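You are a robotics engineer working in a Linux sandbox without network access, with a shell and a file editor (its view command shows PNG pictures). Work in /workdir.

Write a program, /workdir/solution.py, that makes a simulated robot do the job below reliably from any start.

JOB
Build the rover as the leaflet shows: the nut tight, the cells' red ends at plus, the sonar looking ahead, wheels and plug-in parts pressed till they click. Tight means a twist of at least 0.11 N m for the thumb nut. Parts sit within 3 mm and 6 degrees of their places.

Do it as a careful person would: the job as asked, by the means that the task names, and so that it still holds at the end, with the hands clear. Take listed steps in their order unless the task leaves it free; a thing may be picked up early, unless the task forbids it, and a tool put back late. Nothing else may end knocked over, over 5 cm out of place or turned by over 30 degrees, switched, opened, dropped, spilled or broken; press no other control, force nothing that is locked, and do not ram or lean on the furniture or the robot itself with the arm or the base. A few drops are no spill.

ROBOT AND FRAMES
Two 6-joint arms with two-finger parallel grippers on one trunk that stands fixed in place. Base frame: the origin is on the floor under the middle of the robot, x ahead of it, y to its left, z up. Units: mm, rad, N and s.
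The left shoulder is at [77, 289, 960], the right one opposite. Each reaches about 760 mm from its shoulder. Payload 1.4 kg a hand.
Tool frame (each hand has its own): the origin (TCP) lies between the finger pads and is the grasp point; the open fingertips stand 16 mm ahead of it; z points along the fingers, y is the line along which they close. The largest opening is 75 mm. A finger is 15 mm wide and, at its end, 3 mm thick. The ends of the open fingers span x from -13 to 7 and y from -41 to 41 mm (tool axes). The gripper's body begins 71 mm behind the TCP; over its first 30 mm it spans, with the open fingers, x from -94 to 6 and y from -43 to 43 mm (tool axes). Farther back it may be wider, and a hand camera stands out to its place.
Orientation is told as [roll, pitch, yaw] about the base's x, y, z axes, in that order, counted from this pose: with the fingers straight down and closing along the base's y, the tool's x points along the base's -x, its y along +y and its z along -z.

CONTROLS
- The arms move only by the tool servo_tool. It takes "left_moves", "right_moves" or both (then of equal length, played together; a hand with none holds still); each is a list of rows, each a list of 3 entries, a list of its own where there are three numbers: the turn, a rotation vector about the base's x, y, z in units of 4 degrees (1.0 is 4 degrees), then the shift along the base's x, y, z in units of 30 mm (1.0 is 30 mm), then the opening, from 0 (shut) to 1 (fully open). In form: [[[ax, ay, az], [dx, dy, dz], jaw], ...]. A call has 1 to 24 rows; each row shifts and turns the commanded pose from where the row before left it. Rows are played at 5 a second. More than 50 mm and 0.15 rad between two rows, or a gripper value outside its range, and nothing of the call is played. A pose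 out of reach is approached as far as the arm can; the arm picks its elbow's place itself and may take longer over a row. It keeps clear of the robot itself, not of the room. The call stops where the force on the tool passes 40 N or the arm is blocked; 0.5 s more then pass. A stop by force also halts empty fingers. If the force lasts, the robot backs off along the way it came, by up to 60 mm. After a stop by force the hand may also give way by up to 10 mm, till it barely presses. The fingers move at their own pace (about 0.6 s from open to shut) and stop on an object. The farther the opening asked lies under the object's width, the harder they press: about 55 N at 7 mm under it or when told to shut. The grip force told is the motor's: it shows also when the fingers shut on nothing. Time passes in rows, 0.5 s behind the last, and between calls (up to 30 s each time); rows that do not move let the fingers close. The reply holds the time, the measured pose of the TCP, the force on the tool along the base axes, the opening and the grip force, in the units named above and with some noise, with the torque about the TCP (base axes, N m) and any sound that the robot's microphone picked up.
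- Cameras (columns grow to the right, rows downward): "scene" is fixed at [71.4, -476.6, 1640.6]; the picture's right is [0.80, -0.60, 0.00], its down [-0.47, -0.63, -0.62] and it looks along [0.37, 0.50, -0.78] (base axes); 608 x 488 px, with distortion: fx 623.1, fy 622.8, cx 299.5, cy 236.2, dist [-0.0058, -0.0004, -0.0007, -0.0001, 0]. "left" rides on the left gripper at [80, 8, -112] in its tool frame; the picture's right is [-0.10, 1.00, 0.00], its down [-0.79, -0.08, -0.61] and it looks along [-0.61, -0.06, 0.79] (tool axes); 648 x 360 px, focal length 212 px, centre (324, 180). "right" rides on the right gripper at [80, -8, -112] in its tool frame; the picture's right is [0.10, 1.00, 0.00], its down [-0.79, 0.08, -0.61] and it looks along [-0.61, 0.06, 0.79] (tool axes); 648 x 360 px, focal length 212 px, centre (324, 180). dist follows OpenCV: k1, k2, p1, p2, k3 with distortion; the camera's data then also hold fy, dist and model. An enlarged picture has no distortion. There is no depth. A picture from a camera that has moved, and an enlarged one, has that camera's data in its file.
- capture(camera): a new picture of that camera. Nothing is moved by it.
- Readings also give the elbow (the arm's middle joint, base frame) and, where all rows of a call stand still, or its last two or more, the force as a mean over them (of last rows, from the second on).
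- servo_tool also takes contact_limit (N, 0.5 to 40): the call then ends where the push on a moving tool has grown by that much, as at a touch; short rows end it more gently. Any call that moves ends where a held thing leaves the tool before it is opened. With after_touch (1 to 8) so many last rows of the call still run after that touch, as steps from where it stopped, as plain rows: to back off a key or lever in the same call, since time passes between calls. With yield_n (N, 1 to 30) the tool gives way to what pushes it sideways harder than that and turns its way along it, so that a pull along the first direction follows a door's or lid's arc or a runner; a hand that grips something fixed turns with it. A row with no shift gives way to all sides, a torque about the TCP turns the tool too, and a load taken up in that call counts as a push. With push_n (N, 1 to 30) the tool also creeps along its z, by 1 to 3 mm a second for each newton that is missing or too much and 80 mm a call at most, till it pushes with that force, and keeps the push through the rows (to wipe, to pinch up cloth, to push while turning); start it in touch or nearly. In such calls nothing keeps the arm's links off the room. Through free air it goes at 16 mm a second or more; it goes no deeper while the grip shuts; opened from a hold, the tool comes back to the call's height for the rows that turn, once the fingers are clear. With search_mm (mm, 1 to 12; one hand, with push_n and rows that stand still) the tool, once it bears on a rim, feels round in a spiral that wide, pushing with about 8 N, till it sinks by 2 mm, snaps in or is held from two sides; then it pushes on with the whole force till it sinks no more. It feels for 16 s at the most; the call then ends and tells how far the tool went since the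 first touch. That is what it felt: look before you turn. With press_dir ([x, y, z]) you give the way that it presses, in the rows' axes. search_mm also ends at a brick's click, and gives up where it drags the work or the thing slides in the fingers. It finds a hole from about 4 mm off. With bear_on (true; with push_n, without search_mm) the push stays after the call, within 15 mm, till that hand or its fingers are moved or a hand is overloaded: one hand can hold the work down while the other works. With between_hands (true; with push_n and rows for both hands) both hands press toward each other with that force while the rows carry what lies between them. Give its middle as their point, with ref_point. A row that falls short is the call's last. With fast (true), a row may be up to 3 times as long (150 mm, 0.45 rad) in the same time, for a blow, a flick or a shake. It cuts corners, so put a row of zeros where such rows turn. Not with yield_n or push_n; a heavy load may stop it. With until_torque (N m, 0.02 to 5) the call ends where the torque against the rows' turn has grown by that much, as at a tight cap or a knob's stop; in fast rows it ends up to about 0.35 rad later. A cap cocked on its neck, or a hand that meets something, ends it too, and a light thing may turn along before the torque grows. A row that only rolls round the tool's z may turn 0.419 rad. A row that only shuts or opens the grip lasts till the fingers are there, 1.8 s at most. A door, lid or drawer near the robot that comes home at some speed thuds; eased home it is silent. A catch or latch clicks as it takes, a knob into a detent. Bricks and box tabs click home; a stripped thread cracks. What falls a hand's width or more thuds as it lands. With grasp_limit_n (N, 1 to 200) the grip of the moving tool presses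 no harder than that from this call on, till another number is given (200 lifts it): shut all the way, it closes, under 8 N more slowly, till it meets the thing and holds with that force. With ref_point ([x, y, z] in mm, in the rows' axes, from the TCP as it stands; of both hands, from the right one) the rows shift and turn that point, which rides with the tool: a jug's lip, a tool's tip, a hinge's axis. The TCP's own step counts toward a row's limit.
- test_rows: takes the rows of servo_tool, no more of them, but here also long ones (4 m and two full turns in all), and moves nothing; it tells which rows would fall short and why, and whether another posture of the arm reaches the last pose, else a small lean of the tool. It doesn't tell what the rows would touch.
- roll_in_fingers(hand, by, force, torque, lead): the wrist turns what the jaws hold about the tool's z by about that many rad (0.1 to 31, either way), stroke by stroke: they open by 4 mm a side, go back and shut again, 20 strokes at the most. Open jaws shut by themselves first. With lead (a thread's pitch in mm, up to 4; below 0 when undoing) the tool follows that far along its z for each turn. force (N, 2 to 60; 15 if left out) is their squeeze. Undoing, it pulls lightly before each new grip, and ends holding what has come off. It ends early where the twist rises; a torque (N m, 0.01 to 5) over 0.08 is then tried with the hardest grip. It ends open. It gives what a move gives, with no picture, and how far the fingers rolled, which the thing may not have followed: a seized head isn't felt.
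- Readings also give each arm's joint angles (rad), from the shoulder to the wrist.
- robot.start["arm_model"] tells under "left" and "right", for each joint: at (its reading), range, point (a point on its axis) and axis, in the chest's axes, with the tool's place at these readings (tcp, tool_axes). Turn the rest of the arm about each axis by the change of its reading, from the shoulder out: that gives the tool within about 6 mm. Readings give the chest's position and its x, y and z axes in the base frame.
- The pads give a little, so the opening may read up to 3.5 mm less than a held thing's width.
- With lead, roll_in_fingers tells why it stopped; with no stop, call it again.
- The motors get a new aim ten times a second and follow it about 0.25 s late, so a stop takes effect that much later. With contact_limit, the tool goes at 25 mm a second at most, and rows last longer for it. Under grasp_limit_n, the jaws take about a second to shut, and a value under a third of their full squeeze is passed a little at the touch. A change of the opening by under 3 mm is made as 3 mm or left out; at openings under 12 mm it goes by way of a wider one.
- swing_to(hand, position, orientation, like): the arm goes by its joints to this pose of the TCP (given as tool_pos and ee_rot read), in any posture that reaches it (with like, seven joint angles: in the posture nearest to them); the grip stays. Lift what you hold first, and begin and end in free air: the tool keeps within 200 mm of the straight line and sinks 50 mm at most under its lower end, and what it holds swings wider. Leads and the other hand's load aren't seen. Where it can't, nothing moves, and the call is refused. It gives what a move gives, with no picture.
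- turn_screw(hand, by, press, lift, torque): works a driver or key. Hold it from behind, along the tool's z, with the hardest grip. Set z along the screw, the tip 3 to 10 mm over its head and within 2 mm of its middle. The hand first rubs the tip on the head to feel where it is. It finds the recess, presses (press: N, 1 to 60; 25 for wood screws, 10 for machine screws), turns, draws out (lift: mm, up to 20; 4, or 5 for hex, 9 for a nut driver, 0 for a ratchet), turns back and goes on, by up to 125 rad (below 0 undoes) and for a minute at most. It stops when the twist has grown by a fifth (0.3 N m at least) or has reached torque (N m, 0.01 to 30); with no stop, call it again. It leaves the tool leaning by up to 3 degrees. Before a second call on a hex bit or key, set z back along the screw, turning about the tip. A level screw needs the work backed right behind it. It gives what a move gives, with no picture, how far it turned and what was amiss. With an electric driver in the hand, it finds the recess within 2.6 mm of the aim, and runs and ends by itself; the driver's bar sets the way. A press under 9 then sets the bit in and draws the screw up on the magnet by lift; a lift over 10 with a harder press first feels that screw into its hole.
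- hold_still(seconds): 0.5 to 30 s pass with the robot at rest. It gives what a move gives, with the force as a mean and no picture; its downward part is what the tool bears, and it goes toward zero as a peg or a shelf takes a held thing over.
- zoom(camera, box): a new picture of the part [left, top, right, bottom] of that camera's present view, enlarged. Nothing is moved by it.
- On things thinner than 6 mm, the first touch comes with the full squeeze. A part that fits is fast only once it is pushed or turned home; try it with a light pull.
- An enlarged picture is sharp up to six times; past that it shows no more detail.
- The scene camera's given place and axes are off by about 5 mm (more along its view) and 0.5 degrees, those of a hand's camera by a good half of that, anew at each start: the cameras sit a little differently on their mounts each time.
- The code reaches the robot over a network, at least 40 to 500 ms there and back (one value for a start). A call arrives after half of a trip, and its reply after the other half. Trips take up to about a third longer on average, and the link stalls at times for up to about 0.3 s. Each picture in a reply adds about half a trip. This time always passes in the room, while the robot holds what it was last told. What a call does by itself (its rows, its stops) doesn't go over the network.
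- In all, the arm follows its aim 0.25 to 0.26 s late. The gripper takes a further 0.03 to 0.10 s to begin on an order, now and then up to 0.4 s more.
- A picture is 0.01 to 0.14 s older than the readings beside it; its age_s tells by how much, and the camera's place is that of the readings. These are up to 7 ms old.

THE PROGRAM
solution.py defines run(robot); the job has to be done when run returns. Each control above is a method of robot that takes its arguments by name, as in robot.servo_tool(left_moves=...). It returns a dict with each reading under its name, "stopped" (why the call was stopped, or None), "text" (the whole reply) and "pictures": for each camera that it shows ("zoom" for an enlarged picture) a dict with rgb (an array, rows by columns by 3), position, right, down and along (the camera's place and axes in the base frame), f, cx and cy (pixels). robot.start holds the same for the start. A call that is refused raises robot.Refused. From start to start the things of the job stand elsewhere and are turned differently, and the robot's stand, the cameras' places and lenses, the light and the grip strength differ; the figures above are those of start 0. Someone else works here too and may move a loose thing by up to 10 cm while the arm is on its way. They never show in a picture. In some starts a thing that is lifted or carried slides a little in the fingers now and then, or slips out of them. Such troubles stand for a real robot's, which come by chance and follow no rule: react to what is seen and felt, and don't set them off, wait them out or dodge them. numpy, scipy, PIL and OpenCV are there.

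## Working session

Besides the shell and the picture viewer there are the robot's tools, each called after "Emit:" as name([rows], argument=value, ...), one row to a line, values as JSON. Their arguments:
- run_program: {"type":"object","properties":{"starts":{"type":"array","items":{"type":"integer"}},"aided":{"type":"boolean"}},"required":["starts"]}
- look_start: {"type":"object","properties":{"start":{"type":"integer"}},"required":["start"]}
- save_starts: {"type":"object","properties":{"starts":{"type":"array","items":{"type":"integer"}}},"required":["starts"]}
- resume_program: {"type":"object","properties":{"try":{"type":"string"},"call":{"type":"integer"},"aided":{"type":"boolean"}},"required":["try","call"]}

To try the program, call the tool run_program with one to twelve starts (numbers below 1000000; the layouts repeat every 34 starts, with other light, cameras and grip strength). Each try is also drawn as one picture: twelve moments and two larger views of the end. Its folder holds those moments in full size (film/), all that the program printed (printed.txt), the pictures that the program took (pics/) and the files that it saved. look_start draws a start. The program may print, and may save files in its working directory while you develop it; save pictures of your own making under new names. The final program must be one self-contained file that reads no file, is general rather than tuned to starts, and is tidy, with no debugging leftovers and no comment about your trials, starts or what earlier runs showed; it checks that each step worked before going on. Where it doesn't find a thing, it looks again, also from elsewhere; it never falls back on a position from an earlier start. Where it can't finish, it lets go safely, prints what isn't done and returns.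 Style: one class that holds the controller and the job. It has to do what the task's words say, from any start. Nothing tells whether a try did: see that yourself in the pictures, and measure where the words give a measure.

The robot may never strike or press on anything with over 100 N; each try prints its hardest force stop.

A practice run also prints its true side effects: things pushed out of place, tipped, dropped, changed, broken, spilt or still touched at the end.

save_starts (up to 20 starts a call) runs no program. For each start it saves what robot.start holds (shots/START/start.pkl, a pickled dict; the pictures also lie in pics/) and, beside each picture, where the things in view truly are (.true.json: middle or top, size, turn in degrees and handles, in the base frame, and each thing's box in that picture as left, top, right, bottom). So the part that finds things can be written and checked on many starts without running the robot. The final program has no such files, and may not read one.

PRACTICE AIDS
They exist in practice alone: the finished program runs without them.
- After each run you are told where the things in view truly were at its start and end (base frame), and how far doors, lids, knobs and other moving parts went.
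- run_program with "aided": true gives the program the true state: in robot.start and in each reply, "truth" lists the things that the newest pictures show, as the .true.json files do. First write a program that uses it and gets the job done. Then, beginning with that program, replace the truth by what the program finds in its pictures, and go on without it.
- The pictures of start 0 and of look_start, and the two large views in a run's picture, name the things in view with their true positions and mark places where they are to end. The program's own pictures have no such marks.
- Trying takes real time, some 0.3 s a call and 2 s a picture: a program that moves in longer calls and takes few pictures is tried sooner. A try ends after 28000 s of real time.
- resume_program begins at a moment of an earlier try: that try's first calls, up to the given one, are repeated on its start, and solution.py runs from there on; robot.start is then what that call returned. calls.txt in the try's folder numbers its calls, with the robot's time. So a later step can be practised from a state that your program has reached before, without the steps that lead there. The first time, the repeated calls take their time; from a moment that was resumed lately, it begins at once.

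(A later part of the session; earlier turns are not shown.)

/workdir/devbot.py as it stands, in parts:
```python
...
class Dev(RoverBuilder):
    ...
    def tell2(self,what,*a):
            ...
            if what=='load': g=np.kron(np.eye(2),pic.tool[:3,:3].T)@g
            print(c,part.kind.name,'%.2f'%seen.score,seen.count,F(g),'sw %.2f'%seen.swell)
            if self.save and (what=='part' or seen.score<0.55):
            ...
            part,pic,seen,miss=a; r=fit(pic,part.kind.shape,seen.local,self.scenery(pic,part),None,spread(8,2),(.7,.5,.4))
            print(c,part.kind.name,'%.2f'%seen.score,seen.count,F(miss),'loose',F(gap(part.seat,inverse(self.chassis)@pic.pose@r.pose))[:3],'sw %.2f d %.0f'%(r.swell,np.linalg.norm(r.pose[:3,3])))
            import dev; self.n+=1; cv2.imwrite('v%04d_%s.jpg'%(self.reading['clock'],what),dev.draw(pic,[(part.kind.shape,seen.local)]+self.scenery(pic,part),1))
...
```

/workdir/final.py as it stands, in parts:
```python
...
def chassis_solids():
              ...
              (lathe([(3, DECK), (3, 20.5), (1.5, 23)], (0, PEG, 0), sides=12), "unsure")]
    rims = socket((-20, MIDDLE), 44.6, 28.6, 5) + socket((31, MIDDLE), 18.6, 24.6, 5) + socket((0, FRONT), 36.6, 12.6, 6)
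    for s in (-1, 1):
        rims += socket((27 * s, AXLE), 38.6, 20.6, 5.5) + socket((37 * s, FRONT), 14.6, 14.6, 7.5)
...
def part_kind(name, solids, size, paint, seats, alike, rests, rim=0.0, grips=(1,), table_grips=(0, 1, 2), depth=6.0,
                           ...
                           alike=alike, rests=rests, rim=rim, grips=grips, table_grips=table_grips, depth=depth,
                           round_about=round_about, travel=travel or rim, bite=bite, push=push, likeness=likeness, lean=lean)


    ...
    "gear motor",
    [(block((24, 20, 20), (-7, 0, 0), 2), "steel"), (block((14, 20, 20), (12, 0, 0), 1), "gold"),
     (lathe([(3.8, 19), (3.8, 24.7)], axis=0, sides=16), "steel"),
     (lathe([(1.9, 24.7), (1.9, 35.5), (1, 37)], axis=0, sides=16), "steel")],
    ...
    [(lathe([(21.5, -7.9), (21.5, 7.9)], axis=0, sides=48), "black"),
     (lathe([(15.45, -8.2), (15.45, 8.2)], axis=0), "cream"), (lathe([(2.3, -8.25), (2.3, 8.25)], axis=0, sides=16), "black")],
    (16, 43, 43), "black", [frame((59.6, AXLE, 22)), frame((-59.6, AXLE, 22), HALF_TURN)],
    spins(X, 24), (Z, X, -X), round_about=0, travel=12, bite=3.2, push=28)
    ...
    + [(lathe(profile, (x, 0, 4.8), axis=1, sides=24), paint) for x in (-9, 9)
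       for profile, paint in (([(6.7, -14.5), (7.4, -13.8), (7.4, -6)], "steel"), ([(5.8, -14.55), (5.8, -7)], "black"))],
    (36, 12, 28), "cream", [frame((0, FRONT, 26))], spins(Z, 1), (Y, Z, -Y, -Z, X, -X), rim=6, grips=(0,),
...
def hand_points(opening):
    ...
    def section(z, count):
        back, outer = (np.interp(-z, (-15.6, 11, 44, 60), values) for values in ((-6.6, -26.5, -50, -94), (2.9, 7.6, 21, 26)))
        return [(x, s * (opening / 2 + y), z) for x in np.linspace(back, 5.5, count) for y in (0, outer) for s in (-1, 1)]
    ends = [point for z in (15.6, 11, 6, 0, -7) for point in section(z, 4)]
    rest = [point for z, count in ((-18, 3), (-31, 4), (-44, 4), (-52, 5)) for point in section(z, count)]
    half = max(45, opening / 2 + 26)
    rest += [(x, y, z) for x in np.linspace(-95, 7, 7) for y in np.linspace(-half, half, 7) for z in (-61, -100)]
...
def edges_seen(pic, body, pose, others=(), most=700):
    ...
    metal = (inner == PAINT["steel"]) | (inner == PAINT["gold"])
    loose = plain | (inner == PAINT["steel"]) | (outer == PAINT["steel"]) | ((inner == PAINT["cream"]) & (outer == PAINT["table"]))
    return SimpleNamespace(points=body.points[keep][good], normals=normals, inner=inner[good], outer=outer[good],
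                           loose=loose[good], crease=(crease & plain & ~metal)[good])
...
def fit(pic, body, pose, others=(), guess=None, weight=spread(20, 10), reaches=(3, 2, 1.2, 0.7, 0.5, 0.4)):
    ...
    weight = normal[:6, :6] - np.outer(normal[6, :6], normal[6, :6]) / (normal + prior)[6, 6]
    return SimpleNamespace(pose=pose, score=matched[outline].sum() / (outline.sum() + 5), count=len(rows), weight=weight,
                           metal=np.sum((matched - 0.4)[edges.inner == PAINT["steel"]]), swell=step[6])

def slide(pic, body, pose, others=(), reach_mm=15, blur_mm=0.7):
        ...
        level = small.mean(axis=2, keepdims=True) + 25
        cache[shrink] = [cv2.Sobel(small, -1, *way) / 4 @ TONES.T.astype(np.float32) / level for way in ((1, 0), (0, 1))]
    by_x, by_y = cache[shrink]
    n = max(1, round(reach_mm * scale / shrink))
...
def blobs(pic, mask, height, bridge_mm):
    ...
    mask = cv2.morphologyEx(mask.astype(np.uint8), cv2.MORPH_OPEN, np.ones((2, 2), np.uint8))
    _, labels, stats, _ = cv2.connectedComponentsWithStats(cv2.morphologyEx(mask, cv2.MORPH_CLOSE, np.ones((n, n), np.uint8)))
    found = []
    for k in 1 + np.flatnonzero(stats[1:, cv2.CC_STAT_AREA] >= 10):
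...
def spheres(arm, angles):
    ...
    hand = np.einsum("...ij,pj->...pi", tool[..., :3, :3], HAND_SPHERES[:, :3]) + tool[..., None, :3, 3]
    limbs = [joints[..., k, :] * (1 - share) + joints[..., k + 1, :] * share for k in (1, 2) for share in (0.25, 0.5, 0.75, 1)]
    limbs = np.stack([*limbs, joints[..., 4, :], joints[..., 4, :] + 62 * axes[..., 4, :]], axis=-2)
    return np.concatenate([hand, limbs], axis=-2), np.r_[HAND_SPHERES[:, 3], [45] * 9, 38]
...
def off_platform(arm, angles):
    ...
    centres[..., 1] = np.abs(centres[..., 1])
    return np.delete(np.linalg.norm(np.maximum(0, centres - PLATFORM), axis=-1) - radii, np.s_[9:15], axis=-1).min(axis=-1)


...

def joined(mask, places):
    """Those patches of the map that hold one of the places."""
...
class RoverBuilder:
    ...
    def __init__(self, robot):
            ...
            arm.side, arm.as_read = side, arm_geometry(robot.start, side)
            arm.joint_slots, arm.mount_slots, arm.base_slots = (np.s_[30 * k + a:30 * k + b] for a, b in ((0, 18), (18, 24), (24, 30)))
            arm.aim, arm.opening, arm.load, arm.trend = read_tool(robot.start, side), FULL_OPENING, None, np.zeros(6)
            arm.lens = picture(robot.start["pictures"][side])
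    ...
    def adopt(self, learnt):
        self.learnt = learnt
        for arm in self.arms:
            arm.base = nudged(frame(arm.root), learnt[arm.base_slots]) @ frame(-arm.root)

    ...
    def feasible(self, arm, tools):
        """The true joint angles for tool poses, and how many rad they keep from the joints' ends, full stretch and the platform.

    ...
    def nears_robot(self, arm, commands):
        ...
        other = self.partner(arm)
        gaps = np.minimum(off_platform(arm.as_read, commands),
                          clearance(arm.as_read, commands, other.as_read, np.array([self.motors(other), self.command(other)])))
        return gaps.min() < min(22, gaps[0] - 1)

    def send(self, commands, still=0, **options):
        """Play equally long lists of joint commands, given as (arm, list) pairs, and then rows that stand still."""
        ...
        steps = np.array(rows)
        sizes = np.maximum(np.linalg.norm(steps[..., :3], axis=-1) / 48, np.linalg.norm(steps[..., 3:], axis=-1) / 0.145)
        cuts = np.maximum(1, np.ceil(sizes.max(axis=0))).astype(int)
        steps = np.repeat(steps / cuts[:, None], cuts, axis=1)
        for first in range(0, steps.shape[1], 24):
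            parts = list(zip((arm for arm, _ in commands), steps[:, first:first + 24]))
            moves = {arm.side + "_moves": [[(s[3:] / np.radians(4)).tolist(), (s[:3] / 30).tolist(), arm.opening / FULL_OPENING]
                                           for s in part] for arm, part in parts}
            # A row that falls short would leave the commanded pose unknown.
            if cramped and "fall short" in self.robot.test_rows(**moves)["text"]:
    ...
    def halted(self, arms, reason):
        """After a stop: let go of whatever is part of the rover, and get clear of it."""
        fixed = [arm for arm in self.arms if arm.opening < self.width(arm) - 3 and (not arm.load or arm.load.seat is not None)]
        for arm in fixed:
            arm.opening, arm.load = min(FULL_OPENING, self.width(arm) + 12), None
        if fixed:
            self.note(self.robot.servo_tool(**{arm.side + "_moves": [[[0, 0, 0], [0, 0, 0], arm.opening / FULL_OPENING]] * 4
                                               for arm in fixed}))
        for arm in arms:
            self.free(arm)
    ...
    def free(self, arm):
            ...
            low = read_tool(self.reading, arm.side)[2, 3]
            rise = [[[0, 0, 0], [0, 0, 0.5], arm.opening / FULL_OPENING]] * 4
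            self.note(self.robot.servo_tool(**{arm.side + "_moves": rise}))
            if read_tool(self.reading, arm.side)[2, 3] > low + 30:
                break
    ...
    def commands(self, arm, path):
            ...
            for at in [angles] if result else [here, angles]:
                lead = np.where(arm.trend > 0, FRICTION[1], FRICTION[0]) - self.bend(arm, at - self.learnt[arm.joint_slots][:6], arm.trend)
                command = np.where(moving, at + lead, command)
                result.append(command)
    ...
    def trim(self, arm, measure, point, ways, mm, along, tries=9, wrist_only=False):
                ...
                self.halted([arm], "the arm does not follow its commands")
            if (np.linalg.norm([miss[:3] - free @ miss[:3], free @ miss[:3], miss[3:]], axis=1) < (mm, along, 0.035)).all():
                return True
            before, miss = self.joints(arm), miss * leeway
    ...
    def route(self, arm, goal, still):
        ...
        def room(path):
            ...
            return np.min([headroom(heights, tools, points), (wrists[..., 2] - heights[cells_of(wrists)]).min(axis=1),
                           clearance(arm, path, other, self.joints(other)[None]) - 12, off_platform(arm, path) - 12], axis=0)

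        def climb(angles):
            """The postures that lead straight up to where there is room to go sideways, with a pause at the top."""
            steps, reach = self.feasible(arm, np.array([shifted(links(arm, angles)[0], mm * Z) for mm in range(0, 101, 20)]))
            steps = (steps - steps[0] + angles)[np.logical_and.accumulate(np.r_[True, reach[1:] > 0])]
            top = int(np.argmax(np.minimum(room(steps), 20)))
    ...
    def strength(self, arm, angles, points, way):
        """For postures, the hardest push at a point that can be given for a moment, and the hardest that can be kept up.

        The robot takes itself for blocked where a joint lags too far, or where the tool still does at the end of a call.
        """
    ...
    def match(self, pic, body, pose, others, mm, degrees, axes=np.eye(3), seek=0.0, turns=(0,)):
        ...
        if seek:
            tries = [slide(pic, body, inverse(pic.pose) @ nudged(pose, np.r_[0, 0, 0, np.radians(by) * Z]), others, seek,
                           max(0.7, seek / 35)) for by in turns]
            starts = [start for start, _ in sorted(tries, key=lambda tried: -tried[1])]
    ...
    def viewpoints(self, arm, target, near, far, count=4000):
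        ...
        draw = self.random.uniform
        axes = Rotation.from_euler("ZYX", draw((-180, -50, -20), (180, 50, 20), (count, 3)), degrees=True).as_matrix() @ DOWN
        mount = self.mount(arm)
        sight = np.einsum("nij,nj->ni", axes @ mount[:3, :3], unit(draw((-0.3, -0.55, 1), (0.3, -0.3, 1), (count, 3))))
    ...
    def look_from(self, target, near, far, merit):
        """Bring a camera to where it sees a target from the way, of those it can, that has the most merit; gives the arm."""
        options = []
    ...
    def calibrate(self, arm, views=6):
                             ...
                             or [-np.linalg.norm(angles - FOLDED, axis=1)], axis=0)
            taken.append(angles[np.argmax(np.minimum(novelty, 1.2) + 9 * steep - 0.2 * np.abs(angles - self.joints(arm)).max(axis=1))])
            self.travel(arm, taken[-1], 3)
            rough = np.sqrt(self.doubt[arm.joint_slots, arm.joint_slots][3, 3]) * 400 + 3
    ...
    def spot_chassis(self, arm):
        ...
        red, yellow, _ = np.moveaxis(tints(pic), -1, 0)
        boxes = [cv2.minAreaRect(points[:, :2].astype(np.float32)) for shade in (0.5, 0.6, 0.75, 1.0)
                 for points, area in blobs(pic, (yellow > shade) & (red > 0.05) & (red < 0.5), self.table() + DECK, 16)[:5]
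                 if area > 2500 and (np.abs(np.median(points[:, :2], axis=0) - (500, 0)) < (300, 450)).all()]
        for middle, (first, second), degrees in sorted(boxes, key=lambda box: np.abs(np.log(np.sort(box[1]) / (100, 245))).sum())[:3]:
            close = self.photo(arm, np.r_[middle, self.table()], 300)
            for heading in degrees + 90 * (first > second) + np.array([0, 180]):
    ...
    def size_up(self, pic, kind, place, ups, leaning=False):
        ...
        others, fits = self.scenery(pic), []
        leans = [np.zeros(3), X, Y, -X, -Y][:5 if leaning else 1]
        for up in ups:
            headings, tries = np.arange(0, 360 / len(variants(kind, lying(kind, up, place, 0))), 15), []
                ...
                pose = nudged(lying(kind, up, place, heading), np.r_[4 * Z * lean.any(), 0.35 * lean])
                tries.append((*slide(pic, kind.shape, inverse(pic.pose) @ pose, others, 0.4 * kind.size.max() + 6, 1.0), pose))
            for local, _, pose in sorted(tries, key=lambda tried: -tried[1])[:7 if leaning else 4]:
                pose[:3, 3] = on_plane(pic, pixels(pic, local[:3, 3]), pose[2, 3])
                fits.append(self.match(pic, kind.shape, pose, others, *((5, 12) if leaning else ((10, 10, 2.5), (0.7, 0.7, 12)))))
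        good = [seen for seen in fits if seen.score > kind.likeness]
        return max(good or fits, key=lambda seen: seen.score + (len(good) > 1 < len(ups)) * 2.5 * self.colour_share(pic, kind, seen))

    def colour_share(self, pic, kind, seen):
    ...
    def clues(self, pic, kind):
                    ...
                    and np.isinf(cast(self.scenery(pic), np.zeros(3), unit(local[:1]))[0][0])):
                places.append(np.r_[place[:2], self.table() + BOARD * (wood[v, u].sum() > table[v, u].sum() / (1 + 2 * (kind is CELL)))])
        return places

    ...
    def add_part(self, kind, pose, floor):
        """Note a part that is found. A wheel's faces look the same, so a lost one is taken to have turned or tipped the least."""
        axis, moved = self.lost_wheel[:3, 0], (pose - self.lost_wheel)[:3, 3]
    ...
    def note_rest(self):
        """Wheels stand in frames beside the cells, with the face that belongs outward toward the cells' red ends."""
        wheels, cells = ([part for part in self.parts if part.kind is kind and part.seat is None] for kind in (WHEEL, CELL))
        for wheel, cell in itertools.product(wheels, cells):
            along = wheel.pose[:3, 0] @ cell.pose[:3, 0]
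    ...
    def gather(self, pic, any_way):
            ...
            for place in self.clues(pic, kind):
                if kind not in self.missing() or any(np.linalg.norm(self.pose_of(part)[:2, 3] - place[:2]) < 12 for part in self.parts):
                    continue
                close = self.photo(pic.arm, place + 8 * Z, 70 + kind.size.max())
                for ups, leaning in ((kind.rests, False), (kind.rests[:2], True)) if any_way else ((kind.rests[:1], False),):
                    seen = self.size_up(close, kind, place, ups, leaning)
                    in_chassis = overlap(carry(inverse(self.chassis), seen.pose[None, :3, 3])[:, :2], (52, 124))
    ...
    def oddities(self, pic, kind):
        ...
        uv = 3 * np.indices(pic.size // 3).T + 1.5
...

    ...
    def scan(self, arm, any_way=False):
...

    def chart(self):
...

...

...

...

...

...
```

```bash
cd /workdir && cp lib.py tmp/lib_before.py && cat > /tmp/e.py <<'EOF'
from ed import *
sub('c_models',
'''    rims = socket((-20, MIDDLE), 44.6, 28.6, 5) + socket((31, MIDDLE), 18.6, 24.6, 5) + socket((0, FRONT), 36.6, 12.6, 6)
''','''    rims = (socket((-20, MIDDLE), 44.6, 28.6, 5) + socket((31, MIDDLE), 18.6, 24.6, 5)
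            + socket((0, FRONT), 36.6, 12.6, 6))
''',
'''round_about=round_about, travel=travel or rim, bite=bite, push=push, likeness=likeness, lean=lean)''',
'''round_about=round_about, travel=travel or rim, bite=bite, push=push, likeness=likeness,
                           lean=lean)''',
'''"cream"), (lathe([(2.3, -8.25), (2.3, 8.25)], axis=0, sides=16), "black")],''','''"cream"),
     (lathe([(2.3, -8.25), (2.3, 8.25)], axis=0, sides=16), "black")],''',
'''"steel"), ([(5.8, -14.55), (5.8, -7)], "black"))],''','''"steel"),
                              ([(5.8, -14.55), (5.8, -7)], "black"))],''',
'''        back, outer = (np.interp(-z, (-15.6, 11, 44, 60), values) for values in ((-6.6, -26.5, -50, -94), (2.9, 7.6, 21, 26)))
        return [(x, s * (opening / 2 + y), z) for x in np.linspace(back, 5.5, count) for y in (0, outer) for s in (-1, 1)]
''','''        back, outer = (np.interp(-z, (-15.6, 11, 44, 60), values)
                       for values in ((-6.6, -26.5, -50, -94), (2.9, 7.6, 21, 26)))
        return [(x, s * (opening / 2 + y), z)
                for x in np.linspace(back, 5.5, count) for y in (0, outer) for s in (-1, 1)]
''')
sub('d_vision',
'''    loose = plain | (inner == PAINT["steel"]) | (outer == PAINT["steel"]) | ((inner == PAINT["cream"]) & (outer == PAINT["table"]))
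''','''    loose = (plain | (inner == PAINT["steel"]) | (outer == PAINT["steel"])
             | ((inner == PAINT["cream"]) & (outer == PAINT["table"])))
''',
'''count=len(rows), weight=weight,
                           metal=np.sum((matched - 0.4)[edges.inner == PAINT["steel"]]), swell=step[6])''',
'''count=len(rows),
                           weight=weight, metal=np.sum((matched - 0.4)[edges.inner == PAINT["steel"]]), swell=step[6])''',
'''@ TONES.T.astype(np.float32) / level for way in ((1, 0), (0, 1))]''','''@ TONES.T.astype(np.float32) / level
                         for way in ((1, 0), (0, 1))]''')
sub('d_wtints',
'''    _, labels, stats, _ = cv2.connectedComponentsWithStats(cv2.morphologyEx(mask, cv2.MORPH_CLOSE, np.ones((n, n), np.uint8)))
''','''    mask = cv2.morphologyEx(mask, cv2.MORPH_CLOSE, np.ones((n, n), np.uint8))
    _, labels, stats, _ = cv2.connectedComponentsWithStats(mask)
''')
sub('e_arm',
'''joints[..., k + 1, :] * share for k in (1, 2) for share in (0.25, 0.5, 0.75, 1)]''','''joints[..., k + 1, :] * share
             for k in (1, 2) for share in (0.25, 0.5, 0.75, 1)]''',
'''    return np.delete(np.linalg.norm(np.maximum(0, centres - PLATFORM), axis=-1) - radii, np.s_[9:15], axis=-1).min(axis=-1)
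''','''    gaps = np.linalg.norm(np.maximum(0, centres - PLATFORM), axis=-1) - radii
    return np.delete(gaps, np.s_[9:15], axis=-1).min(axis=-1)
''')
sub('f_motion',
'''arm.base_slots = (np.s_[30 * k + a:30 * k + b] for a, b in ((0, 18), (18, 24), (24, 30)))''','''arm.base_slots = (np.s_[30 * k + a:30 * k + b]
                                                                for a, b in ((0, 18), (18, 24), (24, 30)))''',
'''The true joint angles for tool poses, and how many rad they keep from the joints' ends, full stretch and the platform.''',
'''The true joint angles for tool poses, and the rad they keep from their ends, full stretch and the platform.''',
'''        gaps = np.minimum(off_platform(arm.as_read, commands),
                          clearance(arm.as_read, commands, other.as_read, np.array([self.motors(other), self.command(other)])))
''','''        theirs = np.array([self.motors(other), self.command(other)])
        gaps = np.minimum(off_platform(arm.as_read, commands), clearance(arm.as_read, commands, other.as_read, theirs))
''',
'''        sizes = np.maximum(np.linalg.norm(steps[..., :3], axis=-1) / 48, np.linalg.norm(steps[..., 3:], axis=-1) / 0.145)
''','''        sizes = np.maximum(np.linalg.norm(steps[..., :3], axis=-1) / 48,
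                           np.linalg.norm(steps[..., 3:], axis=-1) / 0.145)
''',
'''            moves = {arm.side + "_moves": [[(s[3:] / np.radians(4)).tolist(), (s[:3] / 30).tolist(), arm.opening / FULL_OPENING]
                                           for s in part] for arm, part in parts}
''','''            moves = self.moves(parts)
''',
'''    def send(self, commands''','''    def moves(self, steps):
        """The rows of a call, for (arm, nudges of its commanded pose) pairs."""
        return {arm.side + "_moves": [[(s[3:] / np.radians(4)).tolist(), (s[:3] / 30).tolist(),
                                       arm.opening / FULL_OPENING] for s in nudges] for arm, nudges in steps}

    def send(self, commands''',
'''        fixed = [arm for arm in self.arms if arm.opening < self.width(arm) - 3 and (not arm.load or arm.load.seat is not None)]
''','''        fixed = [arm for arm in self.arms
                 if arm.opening < self.width(arm) - 3 and (not arm.load or arm.load.seat is not None)]
''',
'''            self.note(self.robot.servo_tool(**{arm.side + "_moves": [[[0, 0, 0], [0, 0, 0], arm.opening / FULL_OPENING]] * 4
                                               for arm in fixed}))
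''','''            self.note(self.robot.servo_tool(**self.moves([(arm, np.zeros((4, 6))) for arm in fixed])))
''',
'''            rise = [[[0, 0, 0], [0, 0, 0.5], arm.opening / FULL_OPENING]] * 4
            self.note(self.robot.servo_tool(**{arm.side + "_moves": rise}))
''','''            self.note(self.robot.servo_tool(**self.moves([(arm, [np.r_[15 * Z, 0, 0, 0]] * 4)])))
''',
'''                lead = np.where(arm.trend > 0, FRICTION[1], FRICTION[0]) - self.bend(arm, at - self.learnt[arm.joint_slots][:6], arm.trend)
''','''                lead = (np.where(arm.trend > 0, FRICTION[1], FRICTION[0])
                        - self.bend(arm, at - self.learnt[arm.joint_slots][:6], arm.trend))
''',
'''            if (np.linalg.norm([miss[:3] - free @ miss[:3], free @ miss[:3], miss[3:]], axis=1) < (mm, along, 0.035)).all():
''','''            sizes = np.linalg.norm([miss[:3] - free @ miss[:3], free @ miss[:3], miss[3:]], axis=1)
            if (sizes < (mm, along, 0.035)).all():
''',
'''self.joints(other)[None]) - 12, off_platform(arm, path) - 12], axis=0)''','''self.joints(other)[None]) - 12,
                           off_platform(arm, path) - 12], axis=0)''',
'''            steps, reach = self.feasible(arm, np.array([shifted(links(arm, angles)[0], mm * Z) for mm in range(0, 101, 20)]))
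''','''            tool = links(arm, angles)[0]
            steps, reach = self.feasible(arm, np.array([shifted(tool, mm * Z) for mm in range(0, 101, 20)]))
''',
'''For postures, the hardest push at a point that can be given for a moment, and the hardest that can be kept up.''',
'''For postures, the hardest push at a point that can be given for a moment, and the hardest that can last.''',
'''The robot takes itself for blocked where a joint lags too far, or where the tool still does at the end of a call.''',
'''The robot takes itself for blocked where a joint lags too far, or where the tool still does as a call ends.''')
sub('g_see',
'''            tries = [slide(pic, body, inverse(pic.pose) @ nudged(pose, np.r_[0, 0, 0, np.radians(by) * Z]), others, seek,
                           max(0.7, seek / 35)) for by in turns]''','''            tries = [slide(pic, body, inverse(pic.pose) @ nudged(pose, np.r_[0, 0, 0, np.radians(by) * Z]), others,
                           seek, max(0.7, seek / 35)) for by in turns]''',
'''        axes = Rotation.from_euler("ZYX", draw((-180, -50, -20), (180, 50, 20), (count, 3)), degrees=True).as_matrix() @ DOWN
''','''        turns = draw((-180, -50, -20), (180, 50, 20), (count, 3))
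        axes = Rotation.from_euler("ZYX", turns, degrees=True).as_matrix() @ DOWN
''',
'''Bring a camera to where it sees a target from the way, of those it can, that has the most merit; gives the arm.''',
'''Bring a camera to where it sees a target from the way that has the most merit; gives the arm.''',
'''            taken.append(angles[np.argmax(np.minimum(novelty, 1.2) + 9 * steep - 0.2 * np.abs(angles - self.joints(arm)).max(axis=1))])
''','''            effort = np.abs(angles - self.joints(arm)).max(axis=1)
            taken.append(angles[np.argmax(np.minimum(novelty, 1.2) + 9 * steep - 0.2 * effort)])
''')
sub('g_survey',
'''        boxes = [cv2.minAreaRect(points[:, :2].astype(np.float32)) for shade in (0.5, 0.6, 0.75, 1.0)
                 for points, area in blobs(pic, (yellow > shade) & (red > 0.05) & (red < 0.5), self.table() + DECK, 16)[:5]
''','''        masks = [(yellow > shade) & (red > 0.05) & (red < 0.5) for shade in (0.5, 0.6, 0.75, 1.0)]
        boxes = [cv2.minAreaRect(points[:, :2].astype(np.float32))
                 for mask in masks for points, area in blobs(pic, mask, self.table() + DECK, 16)[:5]
''',
'''        for middle, (first, second), degrees in sorted(boxes, key=lambda box: np.abs(np.log(np.sort(box[1]) / (100, 245))).sum())[:3]:
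''','''        boxes.sort(key=lambda box: np.abs(np.log(np.sort(box[1]) / (100, 245))).sum())
        for middle, (first, second), degrees in boxes[:3]:
''',
'''        leans = [np.zeros(3), X, Y, -X, -Y][:5 if leaning else 1]
''','''        leans, reach = [np.zeros(3), X, Y, -X, -Y][:5 if leaning else 1], 0.4 * kind.size.max() + 6
        mm, degrees = (5, 12) if leaning else ((10, 10, 2.5), (0.7, 0.7, 12))
''',
'''others, 0.4 * kind.size.max() + 6, 1.0), pose))''','''others, reach, 1.0), pose))''',
'''others, *((5, 12) if leaning else ((10, 10, 2.5), (0.7, 0.7, 12)))))''','''others, mm, degrees))''',
'''        return max(good or fits, key=lambda seen: seen.score + (len(good) > 1 < len(ups)) * 2.5 * self.colour_share(pic, kind, seen))
''','''        weight = 2.5 if len(good) > 1 and len(ups) > 1 else 0
        return max(good or fits, key=lambda seen: seen.score + weight * self.colour_share(pic, kind, seen))
''',
'''                places.append(np.r_[place[:2], self.table() + BOARD * (wood[v, u].sum() > table[v, u].sum() / (1 + 2 * (kind is CELL)))])
''','''                on_board = wood[v, u].sum() > table[v, u].sum() / (3 if kind is CELL else 1)
                places.append(np.r_[place[:2], self.table() + BOARD * on_board])
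''',
'''Note a part that is found. A wheel's faces look the same, so a lost one is taken to have turned or tipped the least.''',
'''Note a part that is found. A wheel's faces look alike, so a lost one is taken to have turned the least.''',
'''part.kind is kind and part.seat is None] for kind in (WHEEL, CELL))''','''part.kind is kind and part.seat is None]
                         for kind in (WHEEL, CELL))''',
'''                if kind not in self.missing() or any(np.linalg.norm(self.pose_of(part)[:2, 3] - place[:2]) < 12 for part in self.parts):
''','''                known = any(np.linalg.norm(self.pose_of(part)[:2, 3] - place[:2]) < 12 for part in self.parts)
                if known or kind not in self.missing():
''',
'''                for ups, leaning in ((kind.rests, False), (kind.rests[:2], True)) if any_way else ((kind.rests[:1], False),):
''','''                ways = [(kind.rests, False), (kind.rests[:2], True)] if any_way else [(kind.rests[:1], False)]
                for ups, leaning in ways:
''',
'''The pixels of the chassis that show no deck where it should be bare, or a kind's colour where nothing has it.''',
'''The chassis's pixels that show no deck where it should be bare, or a kind's colour where nothing has it.''',
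'''np.ones((3, 3))), pic.size, interpolation=cv2.INTER_NEAREST) > 0
''','''np.ones((3, 3))), pic.size,
                                  interpolation=cv2.INTER_NEAREST) > 0
''',
'''                known[shown] |= cv2.morphologyEx(painted(pic, paint).astype(np.uint8), cv2.MORPH_OPEN, np.ones((5, 5)))[v, u] > 0
''','''                mask = cv2.morphologyEx(painted(pic, paint).astype(np.uint8), cv2.MORPH_OPEN, np.ones((5, 5)))
                known[shown] |= mask[v, u] > 0
''',
'''[part.pose[:3, 3] for part in self.parts if part.floor == BOARD and part.seat is None])''','''[part.pose[:3, 3] for part in self.parts
                                     if part.floor == BOARD and part.seat is None])''',
'''        width = cv2.distanceTransform((behind & ~self.bare & ~(self.board & self.wood)).astype(np.uint8), cv2.DIST_L2, 3) * CELL_MM
''','''        width = inland(behind & ~self.bare & ~(self.board & self.wood))
''')
sub('e_arm','''def joined(mask''','''def inland(mask):
    """How many mm each place of the map lies inside a patch."""
    return cv2.distanceTransform(mask.astype(np.uint8), cv2.DIST_L2, 3) * CELL_MM


def joined(mask''')
func('h_plan','handiness','''
    def handiness(self, obstacles):
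        """Maps of how many mm of bare table there are round each place, and of how well a part would lie there."""
        room, places = inland(self.bare & (obstacles.close < self.table() + 1) & ~self.kept_clear), MAP_PLACES[..., :2]
        reach = np.min([np.linalg.norm(places - arm.root[:2], axis=-1) for arm in self.arms], axis=0)
        strain = 0.5 * np.maximum(0, np.abs(reach - 350) - 70) + 1.5 * np.maximum(0, 280 - places[..., 0])
        return room, np.minimum(room, 70) - strain - 0.1 * np.linalg.norm(places - self.chassis[:2, 3], axis=-1)
''')
func('h_plan','plan_slide','''
    def plan_slide(self, arm, part, tool):
        """The shift along a free lane, and no nearer to the table's edge, that brings a part to the handiest place."""
        obstacles, radius, place = self.obstacles(part), part.kind.size.max() / 2, part.pose[:3, 3]
        lanes = np.arange(20, 141, 10)[:, None, None] * np.array([turn(Z, degrees)[0] for degrees in range(0, 360, 15)])
        bare, cells = self.bare.astype(np.uint8), cells_of(place + lanes)
        margin = inland(cv2.fillConvexPoly(bare, cv2.convexHull(cv2.findNonZero(bare)), 1))
        brink = np.maximum(0, min(radius + 25, margin[cells_of(place)]) - margin[cells])
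        crowding = np.minimum(grown(self.heights(part) - np.float32(self.table()), radius), 15)[cells]
        tools = np.array([shifted(tool, lane + 4 * Z) for lane in lanes.reshape(-1, 3)])
        barred = np.isinf(self.costs(arm, tools, 0, obstacles)).reshape(brink.shape)
        costs = np.cumsum(3 * crowding + 5 * brink + 30 * barred - 3, axis=0) - self.handiness(obstacles)[1][cells]
        return lanes[np.unravel_index(costs.argmin(), costs.shape)]
''')
sub('h_plan',
'''        for hold, arm in itertools.product(holds(kind, upward(starts[0]), upward(goals[0]), seated, seating), self.arms):
''','''        choices = holds(kind, upward(starts[0]), upward(goals[0]), seated, seating)
        for hold, arm in itertools.product(choices, self.arms):
''',
'''        for length in range(0 if seats and flat else 1, 5):
            for stops in itertools.product(*[dict.fromkeys(usual + [tuple(upward(start))]), usual, usual, usual][:length]):
''','''        sides_up = [dict.fromkeys(usual + [tuple(upward(start))]), usual, usual, usual]
        for length in range(0 if seats and flat else 1, 5):
            for stops in itertools.product(*sides_up[:length]):
''')
sub('h_station',
'''lever - 390, 4 * bool(stiff) * (lever - 350),
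                       80 - aside,''','''lever - 390,
                       4 * bool(stiff) * (lever - 350), 80 - aside,''',
'''        goals = np.array([self.chassis] + [frame((x, y, self.chassis[2, 3]), axes) for axes in (turn(Z, a) for a in headings)
''','''        goals = np.array([self.chassis] + [frame((x, y, self.chassis[2, 3]), axes)
                                           for axes in (turn(Z, a) for a in headings)
''',
'''            if (turns[k] > 2 and not self.stiff_parts()) or not self.bare[cells_of(carry(goals[k], np.vstack([deck, hubs])))].all():
                continue
            path = [nudged(self.chassis, gap(self.chassis, goals[k]) * share) for share in np.linspace(0, 1, counts[k] + 1)[1:]]
''','''            on_table = self.bare[cells_of(carry(goals[k], np.vstack([deck, hubs])))].all()
            if not on_table or (turns[k] > 2 and not self.stiff_parts()):
                continue
            way = gap(self.chassis, goals[k])
            path = [nudged(self.chassis, way * share) for share in np.linspace(0, 1, counts[k] + 1)[1:]]
''',
'''            in_way = overlap(local, (72 if rolls or self.stiff_parts() else 60, 132)).any(axis=0) | overlap(local[-1], (66, 136))
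            in_way = in_way * (k > 0) | overlap(local[-1] - (0, AXLE), (125, 36)) & late | overlap(local[-1] - (0, AXLE), (75, 14))
''','''            swept = overlap(local, (self.half_width() + 4, 132)).any(axis=0) | overlap(local[-1], (66, 136))
            by_hubs = overlap(local[-1] - (0, AXLE), (125, 36)) & late | overlap(local[-1] - (0, AXLE), (75, 14))
            in_way = swept * (k > 0) | by_hubs
''',
'''block((136 if self.on_wheels() or self.stiff_parts() else 112, 256, 2))''','''block((2 * self.half_width(), 256, 2))''',
'''    def awkwardness(self''','''    def half_width(self):
        return 68 if self.on_wheels() or self.stiff_parts() else 56

    def awkwardness(self''',
'''            options.append((cost + 20 * np.mean(rooms < 0.1) + 4 * np.mean(np.maximum(0, 0.4 - rooms)), arm, hold, rooms))
''','''            cost += 20 * np.mean(rooms < 0.1) + 4 * np.mean(np.maximum(0, 0.4 - rooms))
            options.append((cost, arm, hold, rooms))
''')
sub('i_handle',
'''        depth, hidden = (cast([thing], np.zeros(3), rays)[0] for thing in ((part.kind.shape, local), self.scenery(pic)[0]))
''','''        depth, hidden = (cast([thing], np.zeros(3), rays)[0]
                         for thing in ((part.kind.shape, local), self.scenery(pic)[0]))
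''',
'''        part.taken, part.skin = part.held, (carry(inverse(local), points), colours_at(pic.rgb, pixels(pic, points[None])))
''','''        part.taken = part.held
        part.skin = carry(inverse(local), points), colours_at(pic.rgb, pixels(pic, points[None]))
''',
'''Put a load down on the table much as it is held; from a little higher if the fingers reach too far under it.''',
'''Put a load down on the table much as it is held; from a little higher if the fingers reach under it.''',
'''Stand a wheel on the table before its shaft, line it up by the wrist, and sweep it on by the arm's first joint.''',
'''Stand a wheel on the table before its shaft, line it up by the wrist, and sweep it on by the first joint.''',
'''        rise, fall = np.linspace(start, peak, int(abs(peak - start) / 4) + 2)[1:], np.linspace(peak, end, 4)[1:] if end < peak else []
''','''        rise = np.linspace(start, peak, int(abs(peak - start) / 4) + 2)[1:]
        fall = np.linspace(peak, end, 4)[1:] if end < peak else []
''',
'''        self.send([(push.arm, push.base + np.clip(forces[:, None] * (push.per_newton + sways @ push.sway), -LEADS, LEADS))
                   for push in pushes])
''','''        leads = [np.clip(forces[:, None] * (push.per_newton + sways @ push.sway), -LEADS, LEADS) for push in pushes]
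        self.send([(push.arm, push.base + lead) for push, lead in zip(pushes, leads)])
''',
'''Pushing down, it sways sideways and twists. Pushing along the level, it rocks as the mirror image of the other hand.''',
'''Pushing down, it sways sideways and twists. Pushing along the level, it rocks as the other hand's mirror image.''',
'''        sways = np.eye(6)[[0, 1, 5]] if way[2] < -0.5 else np.pad(60 * np.array([np.cross(Z, way), way[1] * Z]), ((0, 1), (3, 0)))
''','''        rocking = np.pad(60 * np.array([np.cross(Z, way), way[1] * Z]), ((0, 1), (3, 0)))
        sways = np.eye(6)[[0, 1, 5]] if way[2] < -0.5 else rocking
''',
'''point, way), most=most,
                               lasting=lasting,''','''point, way),
                               most=most, lasting=lasting,''',
'''        seen.seated = seen.shown and np.linalg.norm(np.cross(miss[:3], inward)) < 3.5 and -4 < part.proud < kind.travel - 1.5
''','''        aside = np.linalg.norm(np.cross(miss[:3], inward))
        seen.seated = seen.shown and aside < 3.5 and -4 < part.proud < kind.travel - 1.5
''')
sub('j_steps',
'''        for arm in self.arms:
            other, costs = self.partner(arm)''','''        spots = carry(self.chassis, [(-20, MIDDLE, DECK), (0, FRONT, DECK + 6)])
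        for arm in self.arms:
            other, costs = self.partner(arm)''',
'''self.bracing(other, carry(self.chassis, [(-20, MIDDLE, DECK), (0, FRONT, DECK + 6)]), obstacles, 18)''','''self.bracing(other, spots, obstacles, 18)''',
'''                total = costs[stroke].max() + brace_costs + np.where(room > 25, np.maximum(0, 70 - room) / 15, np.inf) + 24 / count
''','''                crowding = np.where(room > 25, np.maximum(0, 70 - room) / 15, np.inf)
                total = costs[stroke].max() + brace_costs + crowding + 24 / count
''',
'''A light grip slips before the thread can come to harm. A firm one goes in small steps, and ends once the nut is tight.''',
'''A light grip slips before the thread can come to harm. A firm one goes in small steps, till the nut is tight.''',
'''        self.follow(arm, solve(arm, np.array([shifted(self.chassis @ pose, 2 * Z) for pose in poses[:done][::-1]]))[0], 2)
''','''        back = np.array([shifted(self.chassis @ pose, 2 * Z) for pose in poses[:done][::-1]])
        self.follow(arm, solve(arm, back)[0], 2)
''',
'''For each arm, the wheel on its side and the tool's pose in that wheel's frame from which the two push hardest.''',
'''For each arm, the wheel on its side and the tool's pose in that wheel's frame from which both push hardest.''',
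'''for a in range(-30, 31, 10)) for tilt in range(30, 60, 5) for spin in (0, 180)])''','''for a in range(-30, 31, 10))
                          for tilt in range(30, 60, 5) for spin in (0, 180)])''',
'''left[None]) for left in lefts] for lefts, rights in zip(*aims)])''','''left[None]) for left in lefts]
                         for lefts, rights in zip(*aims)])''',
'''        grips, clicked_before, fast, parted = self.plan_squeeze(wheels), any(wheel.has_clicked for wheel in wheels), False, 0
''','''        grips, fast, parted = self.plan_squeeze(wheels), False, 0
        clicked_before = any(wheel.has_clicked for wheel in wheels)
''',
'''            fast = clicks() > 1
            if not fast and hardest > 33 - 2 * self.tries and (self.tries > 1 or not all(wheel.ends_told for wheel in wheels)):
''','''            fast, in_doubt = clicks() > 1, self.tries > 1 or not all(wheel.ends_told for wheel in wheels)
            if not fast and in_doubt and hardest > 33 - 2 * self.tries:
''',
'''25 * way + 10 * Z), 6) for arm, way in zip(self.arms, outward)])''','''25 * way + 10 * Z), 6)
                       for arm, way in zip(self.arms, outward)])''',
'''            self.unseat(wheel, self.pose_of(wheel) @ frame(parted * X, turn(Z, 180 * ("pop" not in self.heard))), "has come off")
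''','''            facing = np.eye(3) if "pop" in self.heard else HALF_TURN
            self.unseat(wheel, self.pose_of(wheel) @ frame(parted * X, facing), "has come off")
''')
sub('k_job',
'''                return f"mount the {kind.name}", functools.partial(self.mount_part, min(loose, key=lambda part: part.pose[0, 3]))
''','''                nearest = min(loose, key=lambda part: part.pose[0, 3])
                return f"mount the {kind.name}", functools.partial(self.mount_part, nearest)
''',
'''Work through the leaflet. After a setback the step is tried anew, with the chassis put right if it fails again.''',
'''Work through the leaflet. A step that fails is tried anew; if it fails again, the chassis is put right.''',
'except Setback as setback:','except (Setback, self.robot.Refused, ValueError) as setback:',
'contextlib.suppress(Setback):','contextlib.suppress(Setback, self.robot.Refused, ValueError):')
EOF
PYTHONPATH=. python3 /tmp/e.py && python3 build.py && python3 chk.py; python3 make.py; python3 chk.py final.py; awk 'length>120 {print length": "$0}' final.py; grep -n "swell" src/*.py; OMP_NUM_THREADS=1 timeout 500 python3 mock.py 0 | tail -30
```

```text
unused tell args
never used RoverBuilder
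never used __init__
never used build
never used __init__
src/d_vision.py:123:    result = SimpleNamespace(pose=pose, score=0.0, count=0, weight=weight, metal=0.0, swell=0.0)
src/d_vision.py:143:                           weight=weight, metal=np.sum((matched - 0.4)[edges.inner == PAINT["steel"]]), swell=step[6])
0.0 step bring the chassis within reach
0.0 station [380.  80.] -89.99999999999999 ['gear motor', 'radio']
48 step mount the gear motor
69 step mount the gear motor
90 step mount the motor clamp
110 step mount the thumb nut
127 step tighten the thumb nut
150 step mount the wheel
191 step mount the wheel
230 step press the wheels home
test_rows bear bear
test_rows bear bear
test_rows bear bear
test_rows bear bear
264 step mount the cell
290 step mount the cell
315 step mount the controller
341 step mount the radio
366 step mount the line sensor
423 step mount the line sensor
464 step mount the tail lamp
512 step press the tail lamp home
Setback (press the tail lamp home): the tail lamp needs a harder push.
530 step bring the chassis within reach
530 station [380.  80.] 5.768926251170521e-22 []
542 step press the tail lamp home
559 step mount the sonar
The rover is built.
```

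```bash
cd /workdir && cat > /tmp/e.py <<'EOF'
from ed import *
sub('d_vision',', metal=0.0, swell=0.0)',', metal=0.0)',', swell=step[6])',')')
EOF
PYTHONPATH=. python3 /tmp/e.py && sed -i "s/,'sw %.2f'%seen.swell)/)/; s/'sw %.2f d %.0f'%(r.swell,np.linalg.norm(r.pose\[:3,3\]))/'d %.0f'%np.linalg.norm(r.pose[:3,3])/" devbot.py && grep -c swell devbot.py; python3 build.py; python3 make.py; python3 chk.py final.py; cp final.py solution.py; tail -5 solution.py; grep -n "self.tell(\|facts" solution.py; rm -rf runs/04[0-9]_* runs/05[0-9]_* runs/06[0-8]_*/pics
```

```text
0
never used __init__
                    action(arm)


def run(robot):
    RoverBuilder(robot).build()
125:                    facts = np.r_[unit(b - a), faces[i, :3], faces[j, :3], PAINT[paint]]
126:                    edge_rows.append(np.c_[points, np.tile(facts, (n, 1))])
```

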